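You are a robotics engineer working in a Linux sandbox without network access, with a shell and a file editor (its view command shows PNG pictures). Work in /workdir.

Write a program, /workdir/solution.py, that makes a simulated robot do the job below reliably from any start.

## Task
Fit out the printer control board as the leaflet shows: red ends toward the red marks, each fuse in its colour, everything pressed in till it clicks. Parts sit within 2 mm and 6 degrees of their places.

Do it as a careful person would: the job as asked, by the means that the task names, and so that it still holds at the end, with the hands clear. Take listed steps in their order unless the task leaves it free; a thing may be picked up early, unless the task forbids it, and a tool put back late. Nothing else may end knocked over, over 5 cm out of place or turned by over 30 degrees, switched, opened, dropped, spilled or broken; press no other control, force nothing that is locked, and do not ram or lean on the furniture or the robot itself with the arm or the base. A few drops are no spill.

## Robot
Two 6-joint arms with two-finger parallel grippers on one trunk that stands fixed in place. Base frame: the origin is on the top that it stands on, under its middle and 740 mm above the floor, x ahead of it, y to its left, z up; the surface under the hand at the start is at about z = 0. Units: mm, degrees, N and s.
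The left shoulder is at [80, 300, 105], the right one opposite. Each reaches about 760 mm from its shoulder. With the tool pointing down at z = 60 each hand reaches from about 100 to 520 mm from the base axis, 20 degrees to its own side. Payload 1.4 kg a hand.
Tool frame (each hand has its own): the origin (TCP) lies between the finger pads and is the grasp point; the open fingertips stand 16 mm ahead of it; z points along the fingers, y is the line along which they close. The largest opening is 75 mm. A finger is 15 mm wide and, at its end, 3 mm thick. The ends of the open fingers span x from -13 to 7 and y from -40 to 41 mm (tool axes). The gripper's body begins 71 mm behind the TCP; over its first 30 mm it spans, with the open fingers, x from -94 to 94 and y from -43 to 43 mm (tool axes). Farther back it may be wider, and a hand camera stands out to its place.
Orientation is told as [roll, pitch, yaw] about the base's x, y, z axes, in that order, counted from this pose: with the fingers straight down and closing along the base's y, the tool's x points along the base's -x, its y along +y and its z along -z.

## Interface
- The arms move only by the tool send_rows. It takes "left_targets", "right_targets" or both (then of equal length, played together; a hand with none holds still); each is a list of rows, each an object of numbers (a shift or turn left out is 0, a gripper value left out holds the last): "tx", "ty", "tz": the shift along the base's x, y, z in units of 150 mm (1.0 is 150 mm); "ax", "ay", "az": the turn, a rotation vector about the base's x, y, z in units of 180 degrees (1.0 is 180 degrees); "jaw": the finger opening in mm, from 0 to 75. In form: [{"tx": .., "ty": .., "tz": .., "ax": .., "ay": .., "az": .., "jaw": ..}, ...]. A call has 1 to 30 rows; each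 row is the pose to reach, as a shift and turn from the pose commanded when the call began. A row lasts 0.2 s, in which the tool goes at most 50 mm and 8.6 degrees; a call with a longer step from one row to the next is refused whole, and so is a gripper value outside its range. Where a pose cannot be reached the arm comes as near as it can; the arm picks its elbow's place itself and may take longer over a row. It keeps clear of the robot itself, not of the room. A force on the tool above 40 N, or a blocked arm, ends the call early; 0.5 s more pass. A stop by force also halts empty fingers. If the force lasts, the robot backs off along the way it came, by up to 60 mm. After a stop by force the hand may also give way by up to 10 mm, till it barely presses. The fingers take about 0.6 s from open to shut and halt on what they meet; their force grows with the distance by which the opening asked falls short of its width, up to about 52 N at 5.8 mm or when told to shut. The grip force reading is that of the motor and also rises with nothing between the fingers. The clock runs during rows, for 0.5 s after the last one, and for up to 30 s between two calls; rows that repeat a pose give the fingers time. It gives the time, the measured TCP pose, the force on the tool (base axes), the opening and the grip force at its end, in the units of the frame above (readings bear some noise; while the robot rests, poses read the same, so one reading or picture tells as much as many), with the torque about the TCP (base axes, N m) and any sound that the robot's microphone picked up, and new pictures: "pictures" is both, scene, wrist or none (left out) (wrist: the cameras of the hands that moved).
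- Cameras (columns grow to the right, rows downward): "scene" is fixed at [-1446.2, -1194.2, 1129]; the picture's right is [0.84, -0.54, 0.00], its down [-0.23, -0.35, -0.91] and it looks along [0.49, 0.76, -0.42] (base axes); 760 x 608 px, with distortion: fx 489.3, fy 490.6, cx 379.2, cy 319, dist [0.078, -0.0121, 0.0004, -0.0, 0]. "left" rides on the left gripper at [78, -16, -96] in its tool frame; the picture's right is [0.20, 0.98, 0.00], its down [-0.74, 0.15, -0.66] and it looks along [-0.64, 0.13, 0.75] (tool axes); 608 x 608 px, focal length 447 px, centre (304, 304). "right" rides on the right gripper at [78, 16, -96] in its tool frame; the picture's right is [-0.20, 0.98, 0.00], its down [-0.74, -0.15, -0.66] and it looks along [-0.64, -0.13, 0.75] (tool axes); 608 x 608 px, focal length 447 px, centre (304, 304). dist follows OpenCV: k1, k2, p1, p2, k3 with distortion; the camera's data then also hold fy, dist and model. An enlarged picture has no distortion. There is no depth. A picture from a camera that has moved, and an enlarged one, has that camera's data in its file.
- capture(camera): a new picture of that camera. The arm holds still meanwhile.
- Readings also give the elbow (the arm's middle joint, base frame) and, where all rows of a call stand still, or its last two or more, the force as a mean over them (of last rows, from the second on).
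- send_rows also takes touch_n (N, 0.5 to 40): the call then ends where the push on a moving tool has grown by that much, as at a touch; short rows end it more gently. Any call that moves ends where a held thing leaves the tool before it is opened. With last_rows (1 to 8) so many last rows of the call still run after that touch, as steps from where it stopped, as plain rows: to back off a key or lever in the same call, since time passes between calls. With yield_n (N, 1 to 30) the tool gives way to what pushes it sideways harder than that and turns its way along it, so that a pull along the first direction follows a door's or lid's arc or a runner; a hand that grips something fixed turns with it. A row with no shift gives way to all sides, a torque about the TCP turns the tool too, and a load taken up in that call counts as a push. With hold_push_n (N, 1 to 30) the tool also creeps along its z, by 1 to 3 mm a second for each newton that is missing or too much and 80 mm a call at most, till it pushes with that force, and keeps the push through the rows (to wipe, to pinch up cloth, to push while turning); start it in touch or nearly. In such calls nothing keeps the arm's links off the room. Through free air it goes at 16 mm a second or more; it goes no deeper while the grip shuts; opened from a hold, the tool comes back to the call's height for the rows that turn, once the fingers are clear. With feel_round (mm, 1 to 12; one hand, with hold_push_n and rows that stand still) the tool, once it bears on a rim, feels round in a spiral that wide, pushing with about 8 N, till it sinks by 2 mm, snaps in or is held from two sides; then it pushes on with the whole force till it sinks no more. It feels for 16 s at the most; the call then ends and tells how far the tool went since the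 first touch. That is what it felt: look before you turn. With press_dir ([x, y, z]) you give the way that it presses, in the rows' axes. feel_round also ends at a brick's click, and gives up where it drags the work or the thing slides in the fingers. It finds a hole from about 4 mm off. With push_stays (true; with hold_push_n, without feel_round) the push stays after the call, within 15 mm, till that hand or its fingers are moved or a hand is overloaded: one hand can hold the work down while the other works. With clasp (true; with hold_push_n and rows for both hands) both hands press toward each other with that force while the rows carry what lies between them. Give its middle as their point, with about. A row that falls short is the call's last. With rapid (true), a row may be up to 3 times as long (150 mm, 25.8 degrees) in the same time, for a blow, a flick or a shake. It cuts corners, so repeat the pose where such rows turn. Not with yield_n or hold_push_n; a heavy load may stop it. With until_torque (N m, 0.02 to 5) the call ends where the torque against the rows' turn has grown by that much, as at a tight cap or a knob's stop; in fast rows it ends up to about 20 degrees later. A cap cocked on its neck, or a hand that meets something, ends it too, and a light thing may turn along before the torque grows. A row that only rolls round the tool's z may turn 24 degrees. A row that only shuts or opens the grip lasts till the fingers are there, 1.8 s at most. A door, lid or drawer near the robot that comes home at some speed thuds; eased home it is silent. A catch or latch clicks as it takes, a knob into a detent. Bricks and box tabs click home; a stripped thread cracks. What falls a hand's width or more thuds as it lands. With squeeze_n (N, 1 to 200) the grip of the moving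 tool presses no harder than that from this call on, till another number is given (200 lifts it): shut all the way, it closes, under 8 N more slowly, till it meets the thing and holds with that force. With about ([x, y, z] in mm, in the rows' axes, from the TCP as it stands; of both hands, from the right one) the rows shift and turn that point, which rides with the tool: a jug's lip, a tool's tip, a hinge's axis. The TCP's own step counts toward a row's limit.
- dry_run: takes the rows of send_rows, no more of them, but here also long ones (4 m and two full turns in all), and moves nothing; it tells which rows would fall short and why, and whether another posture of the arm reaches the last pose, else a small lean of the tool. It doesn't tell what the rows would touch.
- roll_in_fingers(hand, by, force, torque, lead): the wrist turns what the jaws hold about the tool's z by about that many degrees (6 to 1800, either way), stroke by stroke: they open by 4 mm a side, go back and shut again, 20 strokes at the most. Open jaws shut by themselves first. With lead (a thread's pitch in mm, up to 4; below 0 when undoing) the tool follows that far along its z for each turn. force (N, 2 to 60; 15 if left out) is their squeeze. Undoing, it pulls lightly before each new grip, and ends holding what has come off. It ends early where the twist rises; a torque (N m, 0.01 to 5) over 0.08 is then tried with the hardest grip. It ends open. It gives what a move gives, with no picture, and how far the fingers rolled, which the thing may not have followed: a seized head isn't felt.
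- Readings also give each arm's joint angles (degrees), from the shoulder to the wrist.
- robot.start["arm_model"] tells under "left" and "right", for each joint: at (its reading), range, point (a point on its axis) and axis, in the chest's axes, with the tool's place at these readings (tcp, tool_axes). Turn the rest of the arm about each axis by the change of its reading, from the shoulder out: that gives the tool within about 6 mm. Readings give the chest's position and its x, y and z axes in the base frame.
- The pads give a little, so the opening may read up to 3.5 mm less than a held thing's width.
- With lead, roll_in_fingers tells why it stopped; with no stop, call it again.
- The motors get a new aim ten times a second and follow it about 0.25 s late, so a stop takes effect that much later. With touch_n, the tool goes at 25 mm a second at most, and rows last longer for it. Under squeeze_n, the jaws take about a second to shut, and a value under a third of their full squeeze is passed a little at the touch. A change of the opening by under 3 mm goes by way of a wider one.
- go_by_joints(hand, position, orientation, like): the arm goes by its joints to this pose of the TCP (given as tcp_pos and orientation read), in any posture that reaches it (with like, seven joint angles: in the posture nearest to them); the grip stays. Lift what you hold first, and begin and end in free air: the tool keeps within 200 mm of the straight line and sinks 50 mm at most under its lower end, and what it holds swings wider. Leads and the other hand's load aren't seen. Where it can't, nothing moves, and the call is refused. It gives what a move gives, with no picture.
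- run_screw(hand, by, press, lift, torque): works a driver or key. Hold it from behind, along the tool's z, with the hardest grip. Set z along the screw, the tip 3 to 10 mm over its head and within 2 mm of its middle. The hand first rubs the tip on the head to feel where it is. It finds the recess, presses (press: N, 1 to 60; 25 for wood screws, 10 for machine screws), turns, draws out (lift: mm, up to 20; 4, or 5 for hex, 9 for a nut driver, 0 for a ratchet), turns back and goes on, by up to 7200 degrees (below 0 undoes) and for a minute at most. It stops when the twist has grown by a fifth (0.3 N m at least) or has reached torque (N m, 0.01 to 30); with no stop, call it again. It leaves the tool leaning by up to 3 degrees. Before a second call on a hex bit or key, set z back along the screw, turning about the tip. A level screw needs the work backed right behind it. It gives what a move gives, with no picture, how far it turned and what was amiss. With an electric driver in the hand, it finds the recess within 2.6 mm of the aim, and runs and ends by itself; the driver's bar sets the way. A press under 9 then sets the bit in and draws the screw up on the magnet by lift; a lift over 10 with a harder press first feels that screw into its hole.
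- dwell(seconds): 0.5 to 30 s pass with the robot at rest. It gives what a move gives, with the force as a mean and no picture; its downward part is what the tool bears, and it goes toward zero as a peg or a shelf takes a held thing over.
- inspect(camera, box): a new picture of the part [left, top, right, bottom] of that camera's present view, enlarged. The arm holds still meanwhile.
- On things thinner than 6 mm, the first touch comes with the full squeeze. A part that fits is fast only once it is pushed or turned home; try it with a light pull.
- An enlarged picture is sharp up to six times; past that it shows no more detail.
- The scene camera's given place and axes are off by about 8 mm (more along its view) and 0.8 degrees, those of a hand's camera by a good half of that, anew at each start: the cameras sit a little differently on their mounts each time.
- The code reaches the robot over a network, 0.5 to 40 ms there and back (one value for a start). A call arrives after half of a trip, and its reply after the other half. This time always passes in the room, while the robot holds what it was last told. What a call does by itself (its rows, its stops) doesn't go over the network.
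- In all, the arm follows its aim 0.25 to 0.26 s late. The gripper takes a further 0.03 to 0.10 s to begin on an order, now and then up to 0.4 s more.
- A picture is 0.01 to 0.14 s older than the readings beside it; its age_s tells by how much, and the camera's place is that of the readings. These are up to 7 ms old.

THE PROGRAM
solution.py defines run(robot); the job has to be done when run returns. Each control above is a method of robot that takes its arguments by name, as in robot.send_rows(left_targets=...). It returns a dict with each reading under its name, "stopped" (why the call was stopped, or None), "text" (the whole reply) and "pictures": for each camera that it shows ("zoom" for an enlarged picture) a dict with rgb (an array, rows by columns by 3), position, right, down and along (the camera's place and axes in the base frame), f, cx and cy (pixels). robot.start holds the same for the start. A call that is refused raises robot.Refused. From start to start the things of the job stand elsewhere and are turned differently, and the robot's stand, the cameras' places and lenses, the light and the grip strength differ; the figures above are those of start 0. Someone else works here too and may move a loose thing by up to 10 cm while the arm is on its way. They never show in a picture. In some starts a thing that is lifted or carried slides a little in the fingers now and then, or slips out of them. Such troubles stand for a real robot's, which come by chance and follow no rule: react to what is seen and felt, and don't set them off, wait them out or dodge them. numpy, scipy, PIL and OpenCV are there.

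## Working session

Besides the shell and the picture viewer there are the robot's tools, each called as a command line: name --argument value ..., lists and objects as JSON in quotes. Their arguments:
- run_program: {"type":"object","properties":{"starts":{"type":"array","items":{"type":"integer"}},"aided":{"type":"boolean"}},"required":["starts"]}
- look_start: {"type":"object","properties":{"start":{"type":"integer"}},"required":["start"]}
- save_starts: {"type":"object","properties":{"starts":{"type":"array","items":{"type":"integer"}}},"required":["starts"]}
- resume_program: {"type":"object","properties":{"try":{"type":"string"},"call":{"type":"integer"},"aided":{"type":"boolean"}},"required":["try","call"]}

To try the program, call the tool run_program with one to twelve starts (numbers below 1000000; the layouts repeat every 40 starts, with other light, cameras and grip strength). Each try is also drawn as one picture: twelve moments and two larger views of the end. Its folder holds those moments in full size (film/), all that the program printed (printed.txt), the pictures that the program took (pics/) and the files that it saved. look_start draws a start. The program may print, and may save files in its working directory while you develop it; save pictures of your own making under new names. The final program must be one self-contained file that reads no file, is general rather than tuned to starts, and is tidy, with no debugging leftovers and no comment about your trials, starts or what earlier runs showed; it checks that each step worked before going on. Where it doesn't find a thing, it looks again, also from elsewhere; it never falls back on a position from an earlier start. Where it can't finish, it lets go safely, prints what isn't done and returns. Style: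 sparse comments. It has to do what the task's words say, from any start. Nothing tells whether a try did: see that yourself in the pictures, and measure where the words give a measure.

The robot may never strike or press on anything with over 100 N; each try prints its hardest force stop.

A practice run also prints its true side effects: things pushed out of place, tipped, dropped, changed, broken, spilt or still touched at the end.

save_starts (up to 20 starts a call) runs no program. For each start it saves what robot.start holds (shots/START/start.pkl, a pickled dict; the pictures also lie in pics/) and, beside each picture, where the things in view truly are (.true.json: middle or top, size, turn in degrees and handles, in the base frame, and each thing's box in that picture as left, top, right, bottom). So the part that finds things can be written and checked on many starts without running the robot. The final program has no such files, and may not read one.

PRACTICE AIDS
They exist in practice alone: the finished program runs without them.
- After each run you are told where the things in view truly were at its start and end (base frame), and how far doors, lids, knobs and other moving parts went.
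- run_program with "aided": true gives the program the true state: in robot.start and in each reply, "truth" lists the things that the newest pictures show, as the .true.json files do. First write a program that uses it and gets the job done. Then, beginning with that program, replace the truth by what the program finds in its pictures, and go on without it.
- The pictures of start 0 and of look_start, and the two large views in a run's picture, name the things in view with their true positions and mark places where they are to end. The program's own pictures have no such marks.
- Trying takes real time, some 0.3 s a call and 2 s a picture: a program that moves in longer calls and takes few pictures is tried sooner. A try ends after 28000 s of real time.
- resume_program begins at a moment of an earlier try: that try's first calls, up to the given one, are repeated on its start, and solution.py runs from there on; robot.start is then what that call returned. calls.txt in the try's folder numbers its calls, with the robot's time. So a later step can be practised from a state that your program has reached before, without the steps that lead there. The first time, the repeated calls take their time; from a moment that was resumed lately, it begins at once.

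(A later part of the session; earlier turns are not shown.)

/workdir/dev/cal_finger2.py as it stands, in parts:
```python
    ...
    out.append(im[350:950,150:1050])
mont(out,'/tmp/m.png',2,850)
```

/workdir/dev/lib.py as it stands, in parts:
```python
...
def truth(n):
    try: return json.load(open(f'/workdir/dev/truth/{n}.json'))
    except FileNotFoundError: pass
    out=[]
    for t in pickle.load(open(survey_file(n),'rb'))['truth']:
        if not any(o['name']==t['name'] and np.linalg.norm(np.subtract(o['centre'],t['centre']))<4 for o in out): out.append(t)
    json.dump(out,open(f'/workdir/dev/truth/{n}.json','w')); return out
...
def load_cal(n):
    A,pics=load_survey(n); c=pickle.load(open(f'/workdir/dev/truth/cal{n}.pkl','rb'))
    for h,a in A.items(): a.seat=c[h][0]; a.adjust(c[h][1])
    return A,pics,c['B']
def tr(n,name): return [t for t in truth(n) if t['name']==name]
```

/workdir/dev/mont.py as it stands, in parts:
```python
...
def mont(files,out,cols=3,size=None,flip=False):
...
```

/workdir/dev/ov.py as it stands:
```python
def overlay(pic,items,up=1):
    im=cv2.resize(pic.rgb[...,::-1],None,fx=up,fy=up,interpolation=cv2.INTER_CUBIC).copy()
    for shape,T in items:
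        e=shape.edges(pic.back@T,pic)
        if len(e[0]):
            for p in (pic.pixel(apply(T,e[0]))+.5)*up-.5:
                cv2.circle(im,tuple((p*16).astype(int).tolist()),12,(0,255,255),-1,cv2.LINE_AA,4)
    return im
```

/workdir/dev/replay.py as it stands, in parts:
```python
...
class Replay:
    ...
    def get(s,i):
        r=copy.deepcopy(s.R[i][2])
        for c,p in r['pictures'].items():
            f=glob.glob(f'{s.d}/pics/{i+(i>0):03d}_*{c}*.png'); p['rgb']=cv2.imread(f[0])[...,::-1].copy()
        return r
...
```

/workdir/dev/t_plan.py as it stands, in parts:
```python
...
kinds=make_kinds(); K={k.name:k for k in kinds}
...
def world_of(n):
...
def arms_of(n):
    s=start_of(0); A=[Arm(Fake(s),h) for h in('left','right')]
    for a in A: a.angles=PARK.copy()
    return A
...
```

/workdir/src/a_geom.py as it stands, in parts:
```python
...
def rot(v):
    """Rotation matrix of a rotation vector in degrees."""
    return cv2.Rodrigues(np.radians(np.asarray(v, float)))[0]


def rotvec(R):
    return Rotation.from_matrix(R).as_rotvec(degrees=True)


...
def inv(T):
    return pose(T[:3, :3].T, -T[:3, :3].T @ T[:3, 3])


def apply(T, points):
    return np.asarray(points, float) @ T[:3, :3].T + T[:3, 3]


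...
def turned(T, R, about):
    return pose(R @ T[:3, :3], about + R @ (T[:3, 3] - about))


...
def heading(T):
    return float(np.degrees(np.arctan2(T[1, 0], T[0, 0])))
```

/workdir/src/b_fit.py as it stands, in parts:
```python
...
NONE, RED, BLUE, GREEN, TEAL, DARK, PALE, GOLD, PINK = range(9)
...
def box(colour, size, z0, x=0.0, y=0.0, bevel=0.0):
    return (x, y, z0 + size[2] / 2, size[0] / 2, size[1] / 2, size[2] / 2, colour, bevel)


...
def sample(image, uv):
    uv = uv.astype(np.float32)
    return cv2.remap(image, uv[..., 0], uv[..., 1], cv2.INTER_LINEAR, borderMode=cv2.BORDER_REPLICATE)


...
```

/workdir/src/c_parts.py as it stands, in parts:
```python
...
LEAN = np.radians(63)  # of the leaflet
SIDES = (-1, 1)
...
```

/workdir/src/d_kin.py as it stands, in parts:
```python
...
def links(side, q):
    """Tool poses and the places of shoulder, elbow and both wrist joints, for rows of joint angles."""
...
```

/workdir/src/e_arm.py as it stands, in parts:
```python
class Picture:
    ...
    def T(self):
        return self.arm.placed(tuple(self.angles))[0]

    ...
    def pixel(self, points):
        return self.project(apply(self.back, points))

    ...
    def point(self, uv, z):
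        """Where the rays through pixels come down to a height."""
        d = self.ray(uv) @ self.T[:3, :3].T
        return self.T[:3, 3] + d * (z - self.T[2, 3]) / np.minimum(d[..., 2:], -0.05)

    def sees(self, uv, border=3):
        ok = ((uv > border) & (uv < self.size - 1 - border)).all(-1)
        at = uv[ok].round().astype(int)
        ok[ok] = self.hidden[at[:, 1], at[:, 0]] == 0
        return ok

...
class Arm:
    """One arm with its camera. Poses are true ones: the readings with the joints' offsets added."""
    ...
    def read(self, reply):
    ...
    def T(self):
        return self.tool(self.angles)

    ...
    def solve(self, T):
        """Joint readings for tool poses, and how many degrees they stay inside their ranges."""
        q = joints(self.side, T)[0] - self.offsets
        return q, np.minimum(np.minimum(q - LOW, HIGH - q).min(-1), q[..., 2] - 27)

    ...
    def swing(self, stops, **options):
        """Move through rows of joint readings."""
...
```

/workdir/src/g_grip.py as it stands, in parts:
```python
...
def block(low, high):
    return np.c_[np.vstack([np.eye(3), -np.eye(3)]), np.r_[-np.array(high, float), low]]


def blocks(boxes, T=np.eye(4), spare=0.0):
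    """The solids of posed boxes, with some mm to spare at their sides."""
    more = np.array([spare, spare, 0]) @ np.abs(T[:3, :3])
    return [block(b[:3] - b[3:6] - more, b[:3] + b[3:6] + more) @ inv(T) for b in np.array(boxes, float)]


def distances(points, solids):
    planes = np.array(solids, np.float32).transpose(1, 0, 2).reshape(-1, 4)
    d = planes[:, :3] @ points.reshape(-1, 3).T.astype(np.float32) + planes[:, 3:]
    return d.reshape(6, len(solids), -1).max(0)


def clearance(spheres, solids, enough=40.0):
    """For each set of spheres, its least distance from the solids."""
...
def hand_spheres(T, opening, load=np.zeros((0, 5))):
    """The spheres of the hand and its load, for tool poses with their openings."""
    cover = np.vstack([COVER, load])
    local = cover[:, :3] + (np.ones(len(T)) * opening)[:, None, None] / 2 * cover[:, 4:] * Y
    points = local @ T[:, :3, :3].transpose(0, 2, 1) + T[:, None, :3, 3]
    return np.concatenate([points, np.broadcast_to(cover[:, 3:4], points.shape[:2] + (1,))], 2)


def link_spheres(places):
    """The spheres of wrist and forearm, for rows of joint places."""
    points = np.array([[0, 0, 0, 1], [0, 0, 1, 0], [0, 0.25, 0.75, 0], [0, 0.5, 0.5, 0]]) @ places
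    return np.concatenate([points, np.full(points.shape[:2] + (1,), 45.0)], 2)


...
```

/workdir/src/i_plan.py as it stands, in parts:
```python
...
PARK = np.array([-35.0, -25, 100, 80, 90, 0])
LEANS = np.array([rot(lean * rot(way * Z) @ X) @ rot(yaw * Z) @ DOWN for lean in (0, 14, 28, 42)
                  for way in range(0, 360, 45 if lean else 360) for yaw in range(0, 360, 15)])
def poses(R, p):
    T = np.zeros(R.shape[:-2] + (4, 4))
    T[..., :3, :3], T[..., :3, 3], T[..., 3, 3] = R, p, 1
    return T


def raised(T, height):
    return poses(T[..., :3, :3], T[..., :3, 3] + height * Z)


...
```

```bash
cd /workdir; cat dev/dbg.py dev/mk.sh dev/lg.sh dev/rt.py dev/replay.py dev/an_self.py dev/t_plan.py dev/lib.py dev/mont.py dev/ed.py; ls runs | tail -20; df -h /workdir | tail -1
```

```text
import pickle, time, os
np.set_printoptions(precision=1, suppress=True, linewidth=250)
CALLS = [0, 0.0]
LOGF = []
def fmt(x):
    if isinstance(x, (float, np.floating)): return '%.2f' % x
    if isinstance(x, (list, tuple)): return '(' + ' '.join(map(fmt, x)) + ')'
    return ' '.join(str(x).split())[:400]
def log(*a, show=None):
    if not LOGF: LOGF.append(open('log.txt', 'w'))
    print(CALLS[0], 't%.0f' % CALLS[1], 'c%.0f' % time.process_time(), *map(fmt, a), file=LOGF[0], flush=True)
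    if show:
        pic, shape, T = show
        im = pic.rgb[..., ::-1].copy(); e = shape.edges(pic.back @ T, pic)
        if len(e[0]):
            for p in pic.pixel(apply(T, e[0])):
                cv2.circle(im, tuple((p * 16).astype(int).tolist()), 16, (0, 255, 255), -1, cv2.LINE_AA, 4)
        cv2.imwrite('o%04d_%s.jpg' % (CALLS[0], a[0]), im)
class Recorder:
    def __init__(s, robot):
        s.robot, s.start = robot, robot.start
        s.f = None if type(robot).__name__ == 'Replay' else open('replies.pkl', 'wb')
        s.keep('start', {}, robot.start)
    def keep(s, name, k, r):
        if s.f:
            r = dict(r); r['pictures'] = {c: {a: b for a, b in p.items() if a != 'rgb'} for c, p in (r.get('pictures') or {}).items()}
            pickle.dump((name, k, r), s.f); s.f.flush()
    def __getattr__(s, name):
        def call(**k):
            r = getattr(s.robot, name)(**k); CALLS[0] += 1; CALLS[1] = r.get('clock', CALLS[1]); s.keep(name, k, r)
            h = [l for l in r.get('text', '').split('\n') if l.startswith('heard')]
            if h or (r.get('stopped') and 'as much as was asked' not in r['stopped']): log('  !', h, (r.get('stopped') or '')[:160])
            return r
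        return call
#!/bin/bash
# usage: mk.sh [extra files] -> solution.py with logging;  mk.sh final -> without
cd /workdir
if [ "$1" = final ]; then cat src/[a-z]_*.py | grep -v '#dbg' > solution.py; else cat src/[a-z]_*.py dev/dbg.py "$@" > solution.py; fi
python -c "import ast;ast.parse(open('solution.py').read())"
#!/bin/bash
# lg.sh run from to [exclude]
awk -v a=$2 -v b=$3 '$1>=a && $1<=b' /workdir/runs/$1/log.txt | sed 's/stopped in row.*//; s/ t[0-9]* c[0-9]*//; s/stepper driver/drv/; s/terminal block/term/; s/wireless module/mod/' | grep -Ev "${4:-zzz}" | cut -c1-${5:-130}
from replay import *
R=Replay(glob.glob('/workdir/runs/'+sys.argv[1])[0]).R
for i in map(int,sys.argv[2:]):
    n,k,r=R[i]; h='left' if 'left_targets' in k else 'right'
    print(i,n,{a:(len(b),{x:round(y,3) for x,y in b[-1].items()}) if isinstance(b,list) and isinstance(b[0],dict) else b for a,b in k.items()},r.get(h+'_tcp_pos'),r.get(h+'_orientation'),r.get(h+'_joint angles'),r.get(h+'_ft_force'),'|',' / '.join(l for l in r['text'].split('\n') if not re.match(r'(left|right)_|clock|chest|\w+ joints allow',l))[:600])
from lib import *
exec(open('/workdir/dev/dbg.py').read())
class Diverged(BaseException): pass
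class Replay:
    replay=True
    def __init__(s,d,stop=10**9):
        s.d=d; s.R=[]; s.stop=stop
        with open(d+'/replies.pkl','rb') as f:
            try:
                while True: s.R.append(pickle.load(f))
            except EOFError: pass
        s.i=0; s.start=s.get(0)
    def get(s,i):
        r=copy.deepcopy(s.R[i][2])
        for c,p in r['pictures'].items():
            f=glob.glob(f'{s.d}/pics/{i+(i>0):03d}_*{c}*.png'); p['rgb']=cv2.imread(f[0])[...,::-1].copy()
        return r
    def __getattr__(s,name):
        def call(**k):
            s.i+=1
            if s.i>=len(s.R) or s.i>s.stop or s.R[s.i][0]!=name: raise Diverged(s.i)
            return s.get(s.i)
        return call
def arms_for(d):
    return Replay(d)
if __name__=='__main__':
    d=glob.glob('/workdir/runs/'+sys.argv[1]+'*')[0]; os.makedirs('/tmp/rp',exist_ok=True); os.chdir('/tmp/rp')
    try: run(Replay(d))
    except Diverged as e: print('diverged',e)
from replay import *
np.set_printoptions(precision=0,suppress=True,linewidth=200)
S={'foot':block((-55,-50,0),(52,50,50)),'mast':block((-120,-36,0),(36,36,700))}
for s,n in ((1,'L'),(-1,'R')):
    S['col'+n],S['plate'+n]=blocks([box(NONE,(90,90,150),0,60,300*s),box(NONE,(76,204,4),0,60,300*s)])
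seen=[]
for d in sorted(glob.glob('/workdir/runs/'+sys.argv[1])):
    for i,(n,k,r) in enumerate(Replay(d).R[1:],1):
        m=re.search(r'(left|right) hand out of reach.*would meet the (robot|other)',r['text'])
        if m:
            h=m[1]; side=1 if h=='left' else -1; q=np.delete(r[h+'_joint angles'],2)
            if any(np.abs(q-o).max()<4 for o in seen): continue
            seen.append(q); T,P=links(side,q[None]); sp=np.hstack([hand_spheres(T,r[h+'_grip_width']),link_spheres(P)])[0]
            if m[2]=='robot':
                D=distances(sp[:,:3],list(S.values()))-sp[:,3]; out=[(list(S)[j],round(D[j].min()),sp[D[j].argmin()]) for j in np.argsort(D.min(1))[:2]]
            else:
                o='left' if h=='right' else 'right'; T2,P2=links(-side,np.delete(r[o+'_joint angles'],2)[None]); s2=np.hstack([hand_spheres(T2,r[o+'_grip_width']),link_spheres(P2)])[0]
                a=sp[sp[:,3]>10]; b=s2[s2[:,3]>10]; D=np.linalg.norm(a[:,None,:3]-b[:,:3],axis=2)-a[:,None,3]-b[:,3]; j=np.unravel_index(D.argmin(),D.shape); out=[round(D.min()),j,(inv(T[0])@T2[0])[:3,3],round(angle(T[0,:3,2],T2[0,:3,2]))]
            print(d[-7:],i,h,m[2],q,T[0,:3,3],out,re.findall('short by.*?degrees',r['text'])[-1:])
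from lib import *
kinds=make_kinds(); K={k.name:k for k in kinds}
import os
if os.path.exists('/tmp/passes.pkl') and os.path.getmtime('/tmp/passes.pkl')>os.path.getmtime('/workdir/src/g_grip.py'):
    for k,p in zip(kinds,pickle.load(open('/tmp/passes.pkl','rb'))): k.__dict__['passes']=p
else: pickle.dump([k.passes for k in kinds],open('/tmp/passes.pkl','wb'))
def world_of(n):
    w=World(); w.board=tfrom(tr(n,'control board')[0])
    l=tr(n,'control board leaflet')[0]; R=rot([0,0,l['yaw']+90]); w.leaflet=pose(R,np.array([*l['centre'][:2],0])-R@[96,0,0])
    w.trays=[pose(rot([0,0,t['yaw']+90]),[*t['centre'][:2],0]) for nm in('driver tray','fuse tray') for t in tr(n,nm)]
    for k in kinds:
        for t in tr(n,k.name):
            down=-Z if t['tilt']<45 else k.rests[min(1,len(k.rests)-1)]
            T=resting(k.shape,down,t['yaw'],max(t['foot_top_z'][0],0) if not k.large else t['foot_top_z'][1]-44,t['centre'])
            th=Thing(None,[k.colour]); th.seen(k,Sight(T,None,1)); w.things.append(th)
    return w
def arms_of(n):
    s=start_of(0); A=[Arm(Fake(s),h) for h in('left','right')]
    for a in A: a.angles=PARK.copy()
    return A
if __name__=='__main__':
  for n in map(int,sys.argv[1:]):
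    w=world_of(n); A=arms_of(n); out=[]; t0=time.time()
    for k in kinds:
        for th in [t for t in w.things if t.kind is k]:
            solids=w.solids(th); R=Routes(w,A,k,solids); st=picking(A,k,th.sight.T,solids)
            b=R.best(st)
            if b is None: out.append(f'{k.name[:3]}:NONE(pick {np.isfinite(st).sum()} seat {np.isfinite(R.value).sum()}) at {th.point[:2].round()}'); seat=w.free_seats(k)[0]
            else:
                out.append(f'{k.name[:3]}:{"LR"[b[0]]}{R.steps[b][0][:3]}{(st+R.value)[b]:.0f}'); seat=R.steps[b][1] if R.steps[b][0]=='seat' else w.free_seats(k)[0]
            w.things.remove(th); w.set_seated(w.seated+[(k,seat)])
    print(n,'%.0fs'%(time.time()-t0),' '.join(out),flush=True)
import glob,pickle,json,sys,time,copy,types
exec(''.join(open(f).read() for f in sorted(glob.glob('/workdir/src/[a-z]_*.py'))))
from mont import mont
np.set_printoptions(precision=2,suppress=True,linewidth=180)
exec(open('/workdir/dev/ov.py').read())
class Fake:
    def __init__(s,start): s.start=start
def start_of(n): return pickle.load(open(f'/workdir/shots/{n}/start.pkl','rb'))
def tfrom(t):
    R=rot([0,0,t['yaw']]); return pose(R,[t['centre'][0],t['centre'][1],0])
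KIND={'stepper driver':'driver','red fuse':'red fuse','blue fuse':'blue fuse','terminal block':'terminal','wireless module':'module','fan bridge':'bridge'}
def survey_file(n): return sorted(glob.glob(f'/workdir/runs/02[2-6]_start{n}/survey.pkl'))[-1]
def truth(n):
    try: return json.load(open(f'/workdir/dev/truth/{n}.json'))
    except FileNotFoundError: pass
    out=[]
    for t in pickle.load(open(survey_file(n),'rb'))['truth']:
        if not any(o['name']==t['name'] and np.linalg.norm(np.subtract(o['centre'],t['centre']))<4 for o in out): out.append(t)
    json.dump(out,open(f'/workdir/dev/truth/{n}.json','w')); return out
def load_survey(n):
    d=pickle.load(open(survey_file(n),'rb')); s=d['start']
    A={h:Arm(Fake(s),h) for h in('left','right')}; pics=[]
    for h,q,o,p in d['pics']:
        a=A[h]; a.angles,a.opening=q,o; p['rgb']=cv2.imdecode(p['rgb'],1); pics.append(Picture(p,a))
    for a in A.values(): a.balance=white_balance([p for p in pics if p.arm is a])
    return A,pics
def load_cal(n):
    A,pics=load_survey(n); c=pickle.load(open(f'/workdir/dev/truth/cal{n}.pkl','rb'))
    for h,a in A.items(): a.seat=c[h][0]; a.adjust(c[h][1])
    return A,pics,c['B']
def tr(n,name): return [t for t in truth(n) if t['name']==name]
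import sys, cv2, numpy as np
def mont(files,out,cols=3,size=None,flip=False):
    ims=[cv2.imread(f) if isinstance(f,str) else f for f in files]
    if size: ims=[cv2.resize(i,(size,int(size*i.shape[0]/i.shape[1])),interpolation=cv2.INTER_AREA) for i in ims]
    if flip: ims=[i[::-1,::-1].copy() for i in ims]
    h=max(i.shape[0] for i in ims); w=max(i.shape[1] for i in ims)
    rows=(len(ims)+cols-1)//cols
    M=np.zeros((rows*h,cols*w,3),np.uint8)
    for k,i in enumerate(ims):
        r,c=divmod(k,cols); M[r*h:r*h+i.shape[0],c*w:c*w+i.shape[1]]=i
        if isinstance(files[k],str): cv2.putText(M,files[k].split('/')[-1][:-4],(c*w+3,r*h+14),0,0.45,(0,255,255),1)
    cv2.imwrite(out,M)
if __name__=='__main__':
    a=sys.argv[1:]
    mont(a[4:],a[0],int(a[1]),int(a[2]),a[3]=='1')
def sub(f,a,b,n=1):
    f='/workdir/src/'+f; s=open(f).read(); assert a in s,(f,a); assert n!=1 or s.count(a)==1,('twice',f,a); open(f,'w').write(s.replace(a,b))
025_start28
025_start29
025_start30
025_start31
025_start32
025_start33
025_start34
025_start35
025_start36
026_start37
026_start38
026_start39
027_start0
028_start0
029_start0
029_start13
029_start15
029_start34
029_start4
029_start9
/dev/vda        252G  4.6G   77G   6% /
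```

```bash
cd /workdir; ls runs/029_start0/pics | head -8; ls runs/029_start0/pics | tail -6; tail -5 runs/029_start0/calls.txt | cut -c1-200; head -8 runs/029_start0/calls.txt | cut -c1-160; cd dev; OMP_NUM_THREADS=1 python - <<'E'
from replay import *
R=Replay('/workdir/runs/029_start0').R
print(len(R)); print([(i,n) for i,(n,k,r) in enumerate(R) if r['pictures']][:8], [(i,n) for i,(n,k,r) in enumerate(R) if r['pictures']][-4:])
E
OMP_NUM_THREADS=1 python an_self.py '029*' | cut -c1-260
```

```text
000_left.json
000_left.png
000_right.json
000_right.png
000_scene.json
000_scene.png
005_left.json
005_left.png
661_left.json
661_left.png
663_left.json
663_left.png
667_right.json
667_right.png
615 1175.5 s send_rows
616 1176.5 s send_rows
617 1177.2 s send_rows
618 1178.3 s send_rows
619 1181.1 s send_rows
1 2.3 s send_rows
2 4.3 s send_rows
3 7.0 s send_rows
4 7.0 s capture
5 8.0 s send_rows
6 8.0 s capture
7 9.3 s send_rows
8 9.4 s capture
620
[(0, 'start'), (4, 'capture'), (6, 'capture'), (8, 'capture'), (10, 'capture'), (12, 'capture'), (14, 'capture'), (16, 'capture')] [(605, 'capture'), (608, 'capture'), (610, 'capture'), (613, 'capture')]
start34 342 left robot [101. -15. 150.  53. 133. -83.] [176. 137.  65.] [('foot', 37, array([ 80., 109.,  97.,  22.])), ('plateL', 38, array([ 66., 162.,  46.,   4.]))] ['short by 3.0 mm and 4.0 degrees']
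_start4 273 right other [ 58. -18. 120.  85. 126.  -9.] [ 214. -249.  167.] [-2, (np.int64(1), np.int64(12)), array([-105.,  -11.,   17.]), 42] ['short by 8.0 mm and 6.0 degrees']
_start4 275 left other [51. 29. 83. 33. 54. 71.] [ 272. -165.  138.] [-2, (np.int64(12), np.int64(1)), array([ 67., -65.,  51.]), 42] ['short by 38.0 mm and 6.0 degrees']
_start4 276 right other [ 34. -10.  85.  79.  85.  11.] [ 263. -133.  251.] [53, (np.int64(3), np.int64(18)), array([ 49., -50.,  94.]), 71] ['short by 30.0 mm and 4.0 degrees']
_start4 295 right other [ 32. -14.  90.  80.  87.  56.] [ 252. -126.  255.] [57, (np.int64(13), np.int64(12)), array([ -9., -71.,  97.]), 69] ['short by 19.0 mm and 3.0 degrees']
_start4 392 right robot [ 83.  42.  63.  54.  85. -20.] [119. 191.  58.] [('colL', 1, array([116., 232., 169.,  22.])), ('mast', 17, array([ 98.,  19., 300.,  45.]))] ['short by 19.0 mm and 0.0 degrees']
_start4 408 right robot [ 81.  25. 102.  11.  77. -19.] [116. 190.  40.] [('mast', 19, array([100., -56., 295.,  45.])), ('plateL', 20, array([100., 191.,  24.,   0.]))] ['short by 3.0 mm and 0.0 degrees']
_start4 454 left robot [104. -37. 156.  60. 134. -89.] [176. 160.  88.] [('colL', 10, array([ 70., 223.,  96.,  22.])), ('plateL', 58, array([ 76., 219.,  65.,   4.]))] ['short by 22.0 mm and 1.0 degrees']
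_start4 461 left robot [  81.  -39.  153.   55.  112. -113.] [184. 160.  60.] [('colL', 14, array([ 87., 219., 106.,  22.])), ('plateL', 54, array([152., 186.,  60.,   2.]))] ['short by 6.0 mm and 0.0 degrees']
_start4 502 left robot [  87.  -41.  156.   53.  121. -108.] [189. 158.  68.] [('colL', 14, array([ 86., 219.,  98.,  22.])), ('plateL', 58, array([155., 176.,  63.,   2.]))] ['short by 2.0 mm and 5.0 degrees']
_start4 547 left robot [111. -34. 152.  71. 135. -73.] [169. 174. 104.] [('colL', 5, array([ 58., 228., 108.,  22.])), ('plateL', 70, array([ 64., 224.,  78.,   4.]))] ['short by 5.0 mm and 4.0 degrees']
_start4 550 left robot [100. -39. 156.  59. 131. -93.] [180. 163.  83.] [('colL', 11, array([ 74., 222.,  97.,  22.])), ('plateL', 58, array([ 77., 219.,  66.,   4.]))] ['short by 14.0 mm and 3.0 degrees']
_start4 609 left robot [  93.  -40.  156.   55.  125. -102.] [184. 158.  74.] [('colL', 14, array([ 80., 219.,  97.,  22.])), ('plateL', 58, array([ 81., 217.,  66.,   4.]))] ['short by 6.0 mm and 0.0 degrees']
_start4 1014 left robot [102. -40. 149.  72. 128. -82.] [174. 179. 107.] [('colL', 6, array([ 63., 227., 126.,  22.])), ('foot', 83, array([ 83., 155., 152.,  22.]))] ['short by 11.0 mm and 7.0 degrees']
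```

```bash
cd /workdir/dev; python - <<'E'
s=open('replay.py').read()
s=s.replace("""        s.i=0; s.start=s.get(0)""","""        F=sorted(glob.glob(d+'/pics/*.png'),key=lambda f:int(f.split('/')[-1].split('_')[0]))[3:]
        s.files=dict(zip([i for i,(n,k,r) in enumerate(s.R) if i and r['pictures']],F))
        s.i=0; s.start=s.get(0)""")
s=s.replace("""f=glob.glob(f'{s.d}/pics/{i+(i>0):03d}_*{c}*.png'); p['rgb']=cv2.imread(f[0])[...,::-1].copy()""","""p['rgb']=cv2.imread(s.files[i] if i else f'{s.d}/pics/000_{c}.png')[...,::-1].copy()""")
open('replay.py','w').write(s)
E
OMP_NUM_THREADS=1 python - <<'E'
from replay import *
R=Replay('/workdir/runs/029_start0'); print(len(R.files), len(glob.glob('/workdir/runs/029_start0/pics/*.png'))-3, list(R.files.items())[-3:])
E
(time OMP_NUM_THREADS=1 python t_plan.py 4 6 9 13 14 21 26 31 34 36 38 39) 2>&1 | cut -c1-250
```

```text
234 234 [(608, '/workdir/runs/029_start0/pics/661_left.png'), (610, '/workdir/runs/029_start0/pics/663_left.png'), (613, '/workdir/runs/029_start0/pics/667_right.png')]
4 7s ste:Lsea0 ste:Lsea0 ste:Lsea0 ste:Lsea0 ste:NONE(pick 0 seat 492) at [614. 422.] blu:Lpas7 red:Rpas10 ter:Lsea0 ter:Rsea1 wir:Lsea1 fan:Lsea1
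6 8s ste:Lput6 ste:Lsea0 ste:Lsea0 ste:Lsea2 ste:Lsea0 blu:NONE(pick 0 seat 518) at [ 359. -266.] red:Rpas8 ter:Lsea0 ter:Lsea0 wir:Rsea2 fan:Lsea0
9 8s ste:Rsea1 ste:NONE(pick 0 seat 504) at [245. 295.] ste:Lsea0 ste:Lsea0 ste:Lsea1 blu:Lpas7 red:Rpas8 ter:Rsea0 ter:Rsea1 wir:Rsea1 fan:Rsea0
13 5s ste:Lsea0 ste:Lsea0 ste:Lsea0 ste:Lsea0 ste:Lsea0 blu:Rpas10 red:NONE(pick 0 seat 516) at [ 226. -235.] ter:Rsea0 ter:Rsea0 wir:Rsea1 fan:Rsea0
14 14s ste:Lput6 ste:Lsea3 ste:Lput18 ste:Lsea0 ste:NONE(pick 0 seat 492) at [285. 453.] blu:NONE(pick 0 seat 516) at [ 207. -130.] red:Rpas7 ter:Rsea0 ter:Rsea0 wir:Rsea1 fan:Rsea0
21 8s ste:Lsea0 ste:Lsea0 ste:Lsea0 ste:NONE(pick 0 seat 504) at [202. 421.] ste:Lsea0 blu:Rpas7 red:Lpas8 ter:Rsea1 ter:Rsea0 wir:Lsea1 fan:Rsea0
26 6s ste:Lsea1 ste:Lsea0 ste:Lsea3 ste:Lsea4 ste:Lsea4 blu:Rpas10 red:NONE(pick 0 seat 524) at [338. -78.] ter:Rsea0 ter:Rpas7 wir:Rsea1 fan:Lsea0
31 6s ste:Lsea0 ste:Lsea0 ste:Lsea0 ste:Lsea3 ste:NONE(pick 0 seat 492) at [387. 520.] blu:Rput14 red:Lpas7 ter:Lsea0 ter:Rsea0 wir:Rsea1 fan:Rsea0
34 8s ste:NONE(pick 0 seat 498) at [576. 357.] ste:Lsea0 ste:Lsea0 ste:Lsea0 ste:Lsea0 blu:Lpas10 red:Rpas7 ter:Lsea0 ter:Lsea0 wir:Lput6 fan:Rput4
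36 8s ste:Lsea0 ste:Lsea0 ste:Lsea3 ste:NONE(pick 0 seat 492) at [396. 508.] ste:Lsea0 blu:Rpas8 red:NONE(pick 0 seat 500) at [ 244. -370.] ter:Rsea1 ter:Lsea0 wir:Rsea1 fan:Rsea1
38 6s ste:Lsea0 ste:Lsea3 ste:Lsea0 ste:NONE(pick 0 seat 492) at [272. 202.] ste:Lsea0 blu:Rpas7 red:Rpas7 ter:Rsea0 ter:Rsea0 wir:Rsea1 fan:Rsea0
39 5s ste:Lsea0 ste:Lsea3 ste:Lput6 ste:Lsea0 ste:Lsea3 blu:Rpas12 red:Rpas10 ter:Rsea1 ter:Lsea0 wir:Rsea1 fan:Lsea0

real	2m2.753s
user	1m54.276s
sys	0m0.691s
```

```bash
cd /workdir/dev; cat > v_tight.py <<'E'
from lib import *
cases=[(9,245,295),(14,285,453),(21,202,421),(31,387,520),(36,396,508),(38,272,202),(6,359,-266),(13,226,-235),(14,207,-130),(26,338,-78),(36,244,-370),(4,614,422)]
ims=[]
for n,x,y in cases:
    A,pics,B=load_cal(n); p=np.array([x,y,8.])
    t=min(truth(n),key=lambda t:np.hypot(t['centre'][0]-x,t['centre'][1]-y)); print(n,t['name'],t['centre'],t.get('yaw'),t.get('tilt'),t.get('foot_top_z'),[ (q['name'],q['centre'][:2],q['yaw']) for q in truth(n) if 'tray' in q['name'] and np.hypot(q['centre'][0]-x,q['centre'][1]-y)<220])
    o=[(np.linalg.norm(pic.T[:3,3]-p),k) for k,pic in enumerate(pics) if pic.sees(pic.pixel(p[None]),25)[0]]
    pic=pics[min(o)[1]]; d=min(o)[0]
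    g=np.linspace(-50,50,300); G=np.dstack([x-g[:,None]+0*g, y-g[None]+0*g[:,None], 8+0*g[None]*g[:,None]])
    im=sample(pic.rgb,pic.pixel(G))[...,::-1].copy(); cv2.putText(im,'%d d%.0f'%(n,d),(3,14),0,0.5,(0,255,255),1); ims.append(im)
mont(ims,'/tmp/m.png',4)
E
OMP_NUM_THREADS=1 python v_tight.py
```

```text
9 stepper driver [245.0, 295.0, 8.0] -179.0 91 [0.0, 16.0] [('driver tray', [362.0, 270.0], -90.0)]
14 stepper driver [285.0, 453.0, 8.0] 94.0 91 [0.0, 16.0] [('driver tray', [292.0, 302.0], -89.0)]
21 stepper driver [202.0, 421.0, 8.0] 174.0 91 [0.0, 16.0] [('driver tray', [320.0, 407.0], -92.0)]
31 stepper driver [387.0, 520.0, 8.0] 88.0 91 [0.0, 16.0] [('driver tray', [356.0, 370.0], -93.0)]
36 stepper driver [396.0, 508.0, 8.0] 99.0 91 [0.0, 16.0] [('driver tray', [348.0, 355.0], -90.0)]
38 stepper driver [272.0, 202.0, 8.0] -90.0 91 [0.0, 16.0] [('driver tray', [348.0, 355.0], -90.0)]
6 blue fuse [359.0, -266.0, 8.0] -150.0 86 [5.0, 12.0] [('fuse tray', [348.0, -135.0], -90.0)]
13 red fuse [226.0, -235.0, 2.0] -154.0 86 [-1.0, 6.0] [('fuse tray', [348.0, -285.0], -90.0)]
14 blue fuse [207.0, -130.0, 2.0] 24.0 86 [-1.0, 6.0] [('fuse tray', [298.0, -285.0], -90.0)]
26 red fuse [338.0, -78.0, 2.0] 154.0 86 [-1.0, 6.0] [('fuse tray', [348.0, -235.0], -90.0)]
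36 red fuse [244.0, -370.0, 8.0] 67.0 86 [5.0, 12.0] [('fuse tray', [326.0, -232.0], -85.0)]
4 stepper driver [614.0, 422.0, 11.0] -130.0 0 [0.0, 22.0] []
```

View /tmp/m.png

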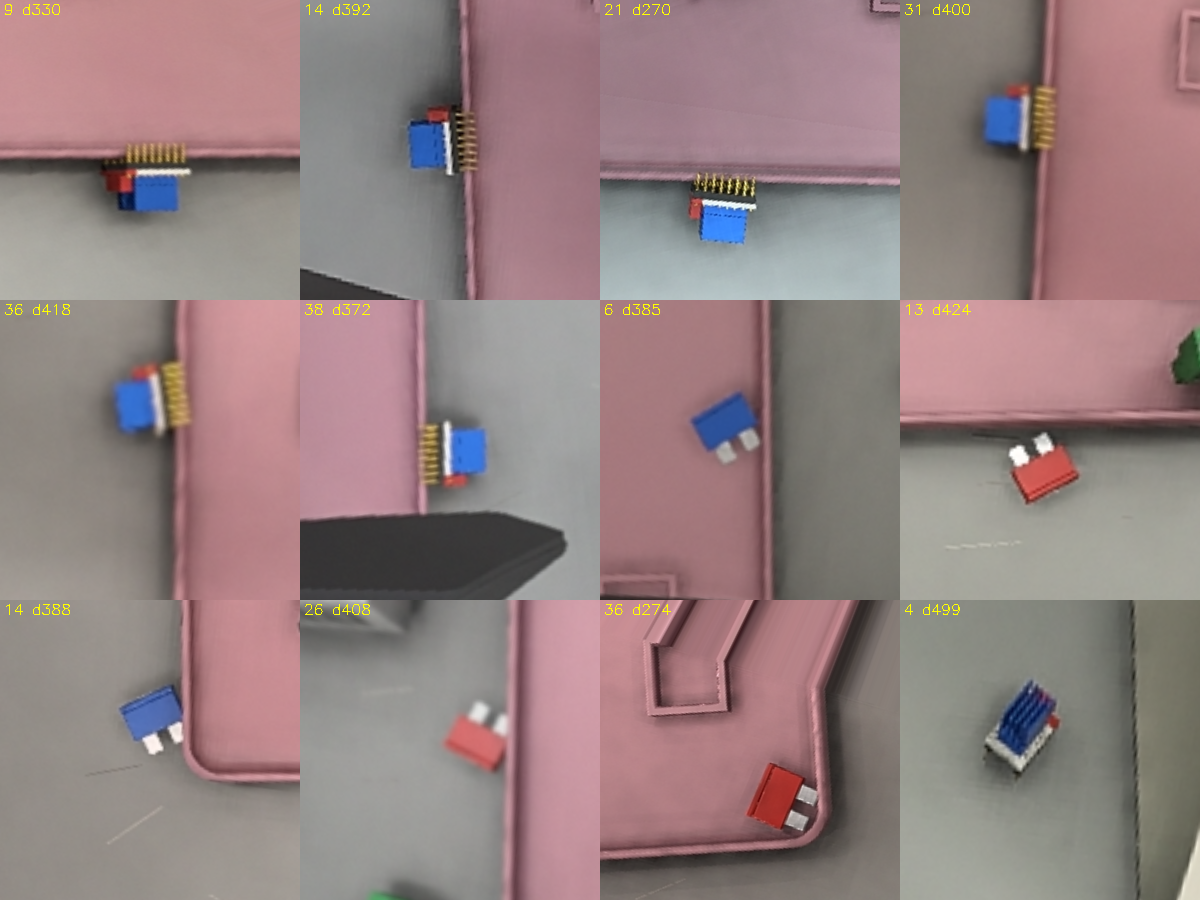

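```bash
cd /workdir/dev; cat > v2.py <<'E'
from t_plan import *
ims=[]
for n,x,y in [(4,614,422),(34,576,357)]:
    A,pics,B=load_cal(n); p=np.array([x,y,8.]); w=world_of(n); print(n,tr(n,'control board leaflet'),w.leaflet[:3,3],heading(w.leaflet),apply(inv(w.leaflet),p))
    o=sorted((np.linalg.norm(pic.T[:3,3]-p),k) for k,pic in enumerate(pics) if pic.sees(pic.pixel(p[None]),25)[0])
    for d,k in o[:2]:
        pic=pics[k]; im=pic.rgb[...,::-1].copy()
        P=[[0,218,0],[140,218,275],[300,218,275],[300,218,0],[0,218,0],[0,-218,0]]
        uv=pic.pixel(apply(w.leaflet,P)); cv2.polylines(im,[uv.astype(np.int32)],False,(0,255,255),1); ims.append(im)
    s=cv2.imread(f'/workdir/runs/029_start{n}/pics/000_scene.png'); ims.append(cv2.resize(s[190:370,300:480],(608,608),interpolation=cv2.INTER_CUBIC))
mont(ims,'/tmp/m.png',3,450)
E
OMP_NUM_THREADS=1 python v2.py
```

```text
4 [{'name': 'control board leaflet', 'centre': [624.0, 172.0, 133.0], 'size': [420.0, 193.0, 265.0], 'yaw': -89.0, 'tilt': 0, 'foot_top_z': [0.0, 265.0]}] [528.01 170.32   0.  ] 1.0 [ 90.36 250.14   8.  ]
34 [{'name': 'control board leaflet', 'centre': [568.0, 110.0, 133.0], 'size': [420.0, 193.0, 265.0], 'yaw': -90.0, 'tilt': 0, 'foot_top_z': [0.0, 265.0]}] [472. 110.   0.] 0.0 [104. 247.   8.]
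```

View /tmp/m.png

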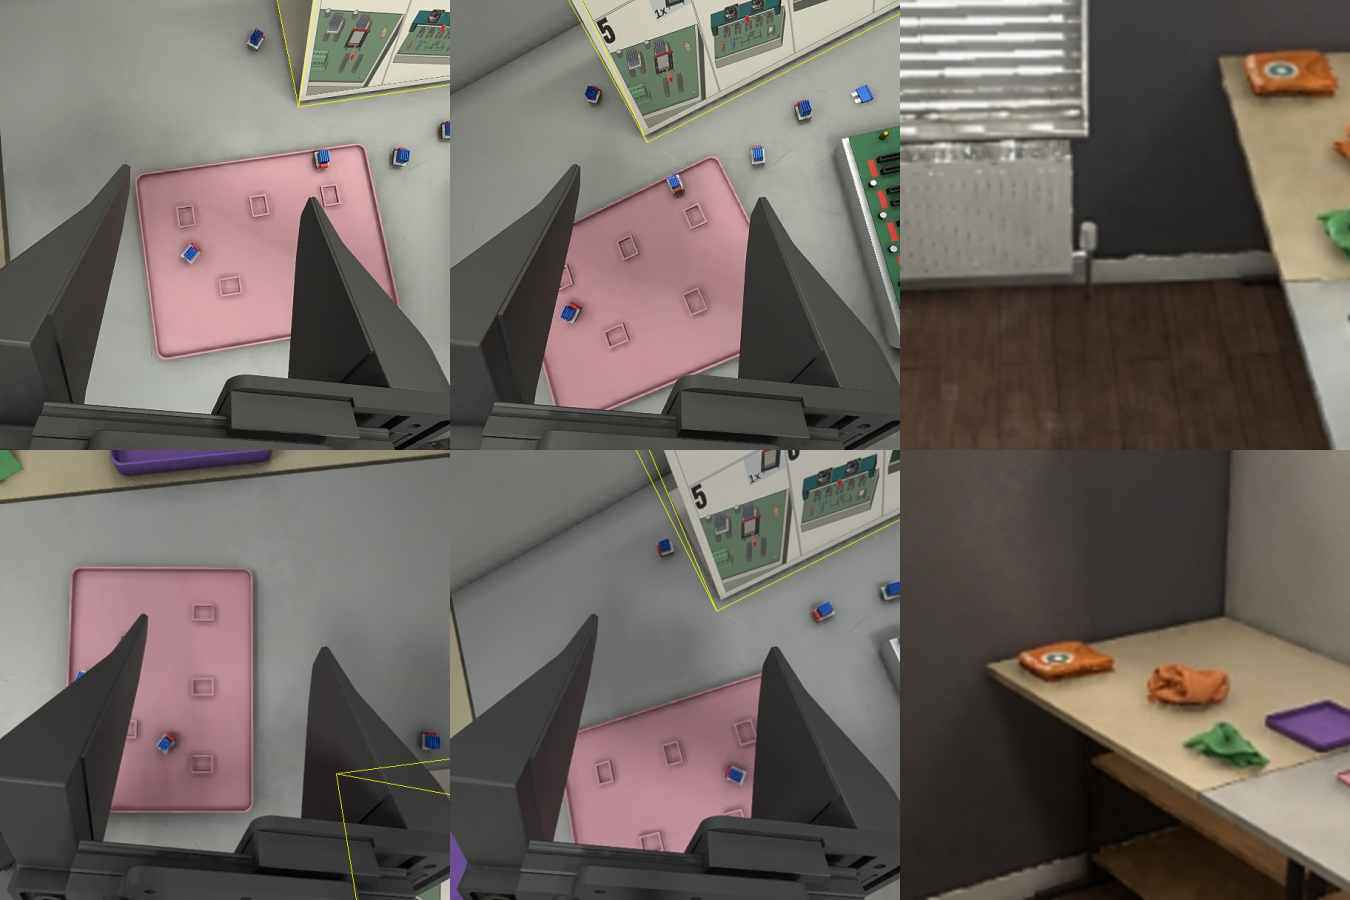

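```bash
cd /workdir/dev; cat > v3.py <<'E'
from t_plan import *
k=kinds[0]
for n in range(40):
    w=world_of(n); A=arms_of(n)
    for th in w.things:
        l=apply(inv(w.leaflet),th.point)
        if l[0]>0 and abs(l[1])<330: print(n,th.kind.name,th.point[:2].round(),l[:2].round(),round(heading(th.sight.T)))
for n,x,y in [(4,614,422),(34,576,357)]:
    w=world_of(n); A=arms_of(n); th=min(w.things,key=lambda t:np.hypot(t.point[0]-x,t.point[1]-y))
    wedge=block((0,-210,0),(193,210,265)); wedge[5]=[-np.sin(LEAN),0,np.cos(LEAN),0]; wedge=wedge@inv(w.leaflet)
    for tw in (0,10,-10,20,-20,30,-30):
      for ro in (0,10,-10):
        T=turned(th.sight.T,rot(tw*Z),th.point)@k.grips; T=T@turned(np.eye(4),rot(ro*X),12*Z); q,m=A[0].solve(T); m=np.minimum(m,A[0].solve(raised(T,14))[1]); ok=(m>1.5)&(T[:,2,2]<-0.6)
        sp=np.hstack([hand_spheres(T,k.widths+8),link_spheres(links(1,q)[1])]); c=clearance(sp,[wedge]); c[~ok]=-99; g=c.argmax()
        j=(distances(sp[g,:,:3],[wedge])[0]-sp[g,:,3]).argmin()
        print(n,tw,ro,ok.sum(),round(c[g]),k.widths[g],T[g,:3,2],apply(inv(T[g]),sp[g,j,:3]).round(),round(m[g]))
E
OMP_NUM_THREADS=1 python v3.py
```

```text
2 stepper driver [505. 261.] [ 24. 275.] -174
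4 stepper driver [614. 422.] [ 90. 250.] -130
8 wireless module [ 533. -339.] [  11. -265.] 62
11 stepper driver [556. 411.] [ 37. 315.] 61
11 stepper driver [543. 350.] [ 22. 255.] -133
13 stepper driver [548. 354.] [ 28. 296.] 145
14 stepper driver [566. 245.] [ 99. 254.] 111
17 stepper driver [576. 185.] [ 36. 315.] 174
24 stepper driver [523. 401.] [  2. 275.] 36
25 stepper driver [517. 333.] [ 31. 246.] -18
34 stepper driver [576. 357.] [104. 247.] -10
38 stepper driver [557. 340.] [ 32. 312.] 112
39 wireless module [541. -73.] [  15. -274.] -35
4 0 0 10 1 10.3 [ 0.55 -0.46 -0.69] [-95. -35. -62.] 28
4 0 10 7 -17 14.0 [ 0.39  0.2  -0.9 ] [-10. -36. -88.] 11
4 0 -10 15 29 15.5 [ 0.41 -0.57 -0.71] [ 6. 14. 15.] 8
4 10 0 10 -3 15.5 [ 0.6  -0.35 -0.72] [-78. -36. -88.] 40
4 10 10 10 13 10.3 [ 0.53 -0.5  -0.68] [-95. -35. -62.] 18
4 10 -10 9 -14 10.3 [ 0.7  -0.2  -0.68] [-95. -35. -62.] 54
4 -10 0 13 23 15.5 [ 0.45 -0.53 -0.72] [  82.   14. -104.] 12
4 -10 10 14 9 15.5 [ 0.57 -0.41 -0.71] [  82.   14. -104.] 3
4 -10 -10 12 0 10.3 [ 0.59 -0.43 -0.68] [-95. -35. -62.] 37
4 20 0 15 -9 15.5 [ 0.65 -0.24 -0.72] [-78. -36. -88.] 49
4 20 10 12 9 15.5 [ 0.58 -0.4  -0.71] [-78. -36. -88.] 34
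4 20 -10 7 -14 10.3 [ 0.73 -0.08 -0.68] [-95. -35. -62.] 58
4 -20 0 5 -30 14.0 [ 0.51  0.29 -0.81] [-10. -36. -88.] 36
4 -20 10 16 16 15.5 [ 0.49 -0.51 -0.71] [  82.   14. -104.] 16
4 -20 -10 10 7 10.3 [ 0.5  -0.53 -0.68] [-95. -35. -62.] 22
4 30 0 8 -14 15.5 [ 0.68 -0.12 -0.72] [-78. -36. -88.] 54
4 30 10 10 5 15.5 [ 0.64 -0.29 -0.71] [-78. -36. -88.] 45
4 30 -10 16 -18 10.3 [ 0.73  0.05 -0.68] [-78. -36. -88.] 59
4 -30 0 5 -22 14.0 [ 0.55  0.2  -0.81] [-44. -36. -88.] 38
4 -30 10 6 -9 20.6 [ 0.44 -0.03 -0.9 ] [-10. -36. -88.] 2
4 -30 -10 5 -35 14.0 [ 0.61  0.41 -0.68] [-44. -36. -88.] 54
34 0 0 21 -17 20.6 [ 0.68 -0.12 -0.72] [-78. -36. -88.] 72
34 0 10 18 1 20.6 [ 0.64 -0.29 -0.71] [-78. -36. -88.] 62
34 0 -10 22 -27 10.3 [ 0.1  -0.42 -0.9 ] [-95.  35. -62.] 2
34 10 0 7 -21 20.6 [ 0.41  0.   -0.91] [-78. -36. -88.] 35
34 10 10 22 -3 20.6 [ 0.4  -0.17 -0.9 ] [-78. -36. -88.] 31
34 10 -10 24 -5 10.3 [ 0.17 -0.58 -0.8 ] [-95. -13. -62.] 6
34 -10 0 23 -13 20.6 [ 0.65 -0.24 -0.72] [-78. -36. -88.] 66
34 -10 10 21 5 20.6 [ 0.58 -0.4  -0.71] [-95. -40. -62.] 56
34 -10 -10 22 -24 14.0 [ 0.73 -0.08 -0.68] [-78. -36. -88.] 72
34 20 0 7 -26 20.6 [ 0.4   0.07 -0.91] [-10. -36. -88.] 35
34 20 10 26 25 15.5 [ 0.29 -0.64 -0.71] [  82.   14. -104.] 21
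34 20 -10 22 7 15.5 [ 0.29 -0.64 -0.71] [-95. -38. -62.] 22
34 -20 0 17 -8 20.6 [ 0.6  -0.35 -0.72] [-95. -40. -62.] 59
34 -20 10 22 7 14.0 [ 0.53 -0.5  -0.68] [-95. -37. -62.] 49
34 -20 -10 14 -20 14.0 [ 0.7  -0.2  -0.68] [-95. -37. -62.] 69
34 30 0 18 28 15.5 [ 0.24 -0.65 -0.72] [  82.   14. -104.] 13
34 30 10 22 19 15.5 [ 0.4  -0.58 -0.71] [  82.   14. -104.] 24
34 30 -10 18 0 15.5 [ 0.4  -0.58 -0.71] [-95. -38. -62.] 39
34 -30 0 14 -5 14.0 [ 0.55 -0.46 -0.69] [-95. -37. -62.] 52
34 -30 10 14 8 14.0 [ 0.43 -0.59 -0.68] [-95. -37. -62.] 38
34 -30 -10 14 -18 14.0 [ 0.65 -0.32 -0.68] [-95. -37. -62.] 61
```

```bash
cd /workdir; cat > dev/r_dry.py <<'E'

def run(robot):
    rng = np.random.default_rng(1); A = [Arm(robot, "left"), Arm(robot, "right")]; out = []
    for a in A: a.swing([PARK], jaw=25)
    a = A[0]; home = np.array([35., 0, 100, 80, 90, 0]); a.swing([home], jaw=25)
    S = [block((-55, -50, 0), (52, 50, 50)), block((-120, -36, 0), (36, 36, 700))]
    for s in SIDES: S += blocks([box(NONE, (90, 90, 150), 0, 60, 300 * s)])
    R = LEANS[rng.integers(len(LEANS), size=60000)] @ Rotation.from_rotvec(rng.normal(0, 6, (60000, 3)), degrees=True).as_matrix()
    T = poses(R, rng.uniform([70, -260, 10], [330, 330, 190], (60000, 3)))
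    q, m = a.solve(T); ok = (m > 2) & (q[:, 0] > -20) & (q[:, 0] < 135); T, q = T[ok], q[ok]
    c = clearance(np.hstack([hand_spheres(T, 25), link_spheres(links(1, q)[1])]), S, 60)
    ok = (c > -5) & ((c < 45) | (q[:, 2] > 140)); T, q = T[ok], q[ok]; print(len(T))
    t0 = time.time()
    for k in range(len(T)):
        rows = []
        for s in (0.34, 0.67, 1):
            P = links(1, home + s * (q[k] - home))[0]; o = a.reading
            rows.append(dict(zip(("tx", "ty", "tz", "ax", "ay", "az"), np.r_[(P[:3, 3] - o[:3, 3]) / 150, rotvec(P[:3, :3] @ o[:3, :3].T) / 180].tolist())))
        try: r = robot.dry_run(left_targets=rows)
        except robot.Refused as e: r = {'text': 'REFUSED ' + str(e)}
        out.append((q[k], r['text']))
        if time.time() - t0 > 240 or k > 900: break
    pickle.dump(out, open('dry.pkl', 'wb')); print(len(out), time.time() - t0)
E
dev/mk.sh dev/r_dry.py
```

```text
(no output)
```

run_program --starts '[1]'

```text
start 1: the program ran to its end; ended at 46 s after 905 calls; force stops 0; side effects: none; picture: runs/030_start1/film.png
truly, at the start (base frame, mm): control board middle [380.0, 180.0, 25.0], turned -16.0 degrees; stepper driver middle [208.0, 345.0, 11.0], turned -66.0 degrees; stepper driver middle [258.0, 324.0, 17.0], turned -179.0 degrees; stepper driver middle [487.0, 425.0, 11.0], turned -137.0 degrees; red fuse middle [340.0, -238.0, 8.0], turned 83.0 degrees; blue fuse middle [171.0, -68.0, 2.0], turned -98.0 degrees; terminal block middle [346.0, -329.0, 12.0], turned 175.0 degrees; terminal block middle [333.0, 30.0, 12.0], turned -127.0 degrees; fan bridge middle [418.0, -247.0, 25.0], turned -91.0 degrees; fuse tray middle [350.0, -140.0, 7.0], turned -90.0 degrees; driver tray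 middle [348.0, 455.0, 7.0], turned -90.0 degrees; control board leaflet middle [618.0, 160.0, 133.0], turned -90.0 degrees; label feeder middle [319.0, -560.0, 38.0], turned -90.0 degrees; shipping label middle [286.0, -560.0, 75.0], turned -90.0 degrees; cable clip packet middle [148.0, -525.0, 13.0], turned -86.0 degrees; printed house middle [148.0, -620.0, 20.0], turned -96.0 degrees
truly, at the end (base frame, mm): control board middle [380.0, 180.0, 25.0], turned -16.0 degrees; stepper driver middle [208.0, 345.0, 11.0], turned -66.0 degrees; stepper driver middle [258.0, 324.0, 17.0], turned -179.0 degrees; stepper driver middle [487.0, 425.0, 11.0], turned -137.0 degrees; terminal block middle [346.0, -329.0, 12.0], turned 175.0 degrees; terminal block middle [333.0, 30.0, 12.0], turned -127.0 degrees; wireless module middle [426.0, -11.0, 13.0], turned -176.0 degrees; fan bridge middle [418.0, -247.0, 25.0], turned -91.0 degrees; shipping label middle [286.0, -560.0, 75.0], turned -90.0 degrees; cable clip packet middle [148.0, -525.0, 13.0], turned -86.0 degrees; label feeder middle [319.0, -560.0, 38.0], turned -90.0 degrees; printed pulley middle [48.0, -530.0, 13.0], turned -90.0 degrees; printed house middle [148.0, -620.0, 20.0], turned -96.0 degrees; printed cube middle [48.0, -620.0, 18.0], turned -82.0 degrees; fuse tray middle [350.0, -140.0, 7.0], turned -90.0 degrees; driver tray middle [348.0, 455.0, 7.0], turned -90.0 degrees
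7770
902 139.10584664344788
```

```bash
cd /workdir/dev; cat > an_dry.py <<'E'
from lib import *
import collections
D=pickle.load(open('/workdir/runs/030_start1/dry.pkl','rb'))
C=collections.Counter(re.sub(r'-?[\d.]+','#',t)[:330] for q,t in D)
for t,n in C.most_common(8): print(n,t)
E
OMP_NUM_THREADS=1 python an_dry.py
```

```text
852 every row is in reach
20 left hand would fall short: row # (row #: the arm would meet the robot's body; short by # mm and # degrees; no clear posture reaches the last pose from here; it does with the tool turned by [#, #, #] degrees about the base axes)
17 left hand would fall short: row # (row #: the arm would meet the robot's body; short by # mm and # degrees; no clear posture reaches the last pose from here)
6 left hand would fall short: row # (row #: the arm would meet the other arm; short by # mm and # degrees; no clear posture reaches the last pose from here; it does with the tool turned by [#, #, #] degrees about the base axes)
3 left hand would fall short: row # (row #: the arm would meet the robot's body; short by # mm and # degrees; another posture of the arm reaches the last pose)
2 left hand would fall short: row # (row #: joint # at its end (# is at the shoulder); short by # mm and # degrees; another posture of the arm reaches the last pose)
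1 left hand would fall short: row # (row #: joint # at its end (# is at the shoulder); short by # mm and # degrees; no clear posture reaches the last pose from here)
1 left hand would fall short: row #, # (row #: the arm would meet the robot's body; short by # mm and # degrees; another posture of the arm reaches the last pose)
```

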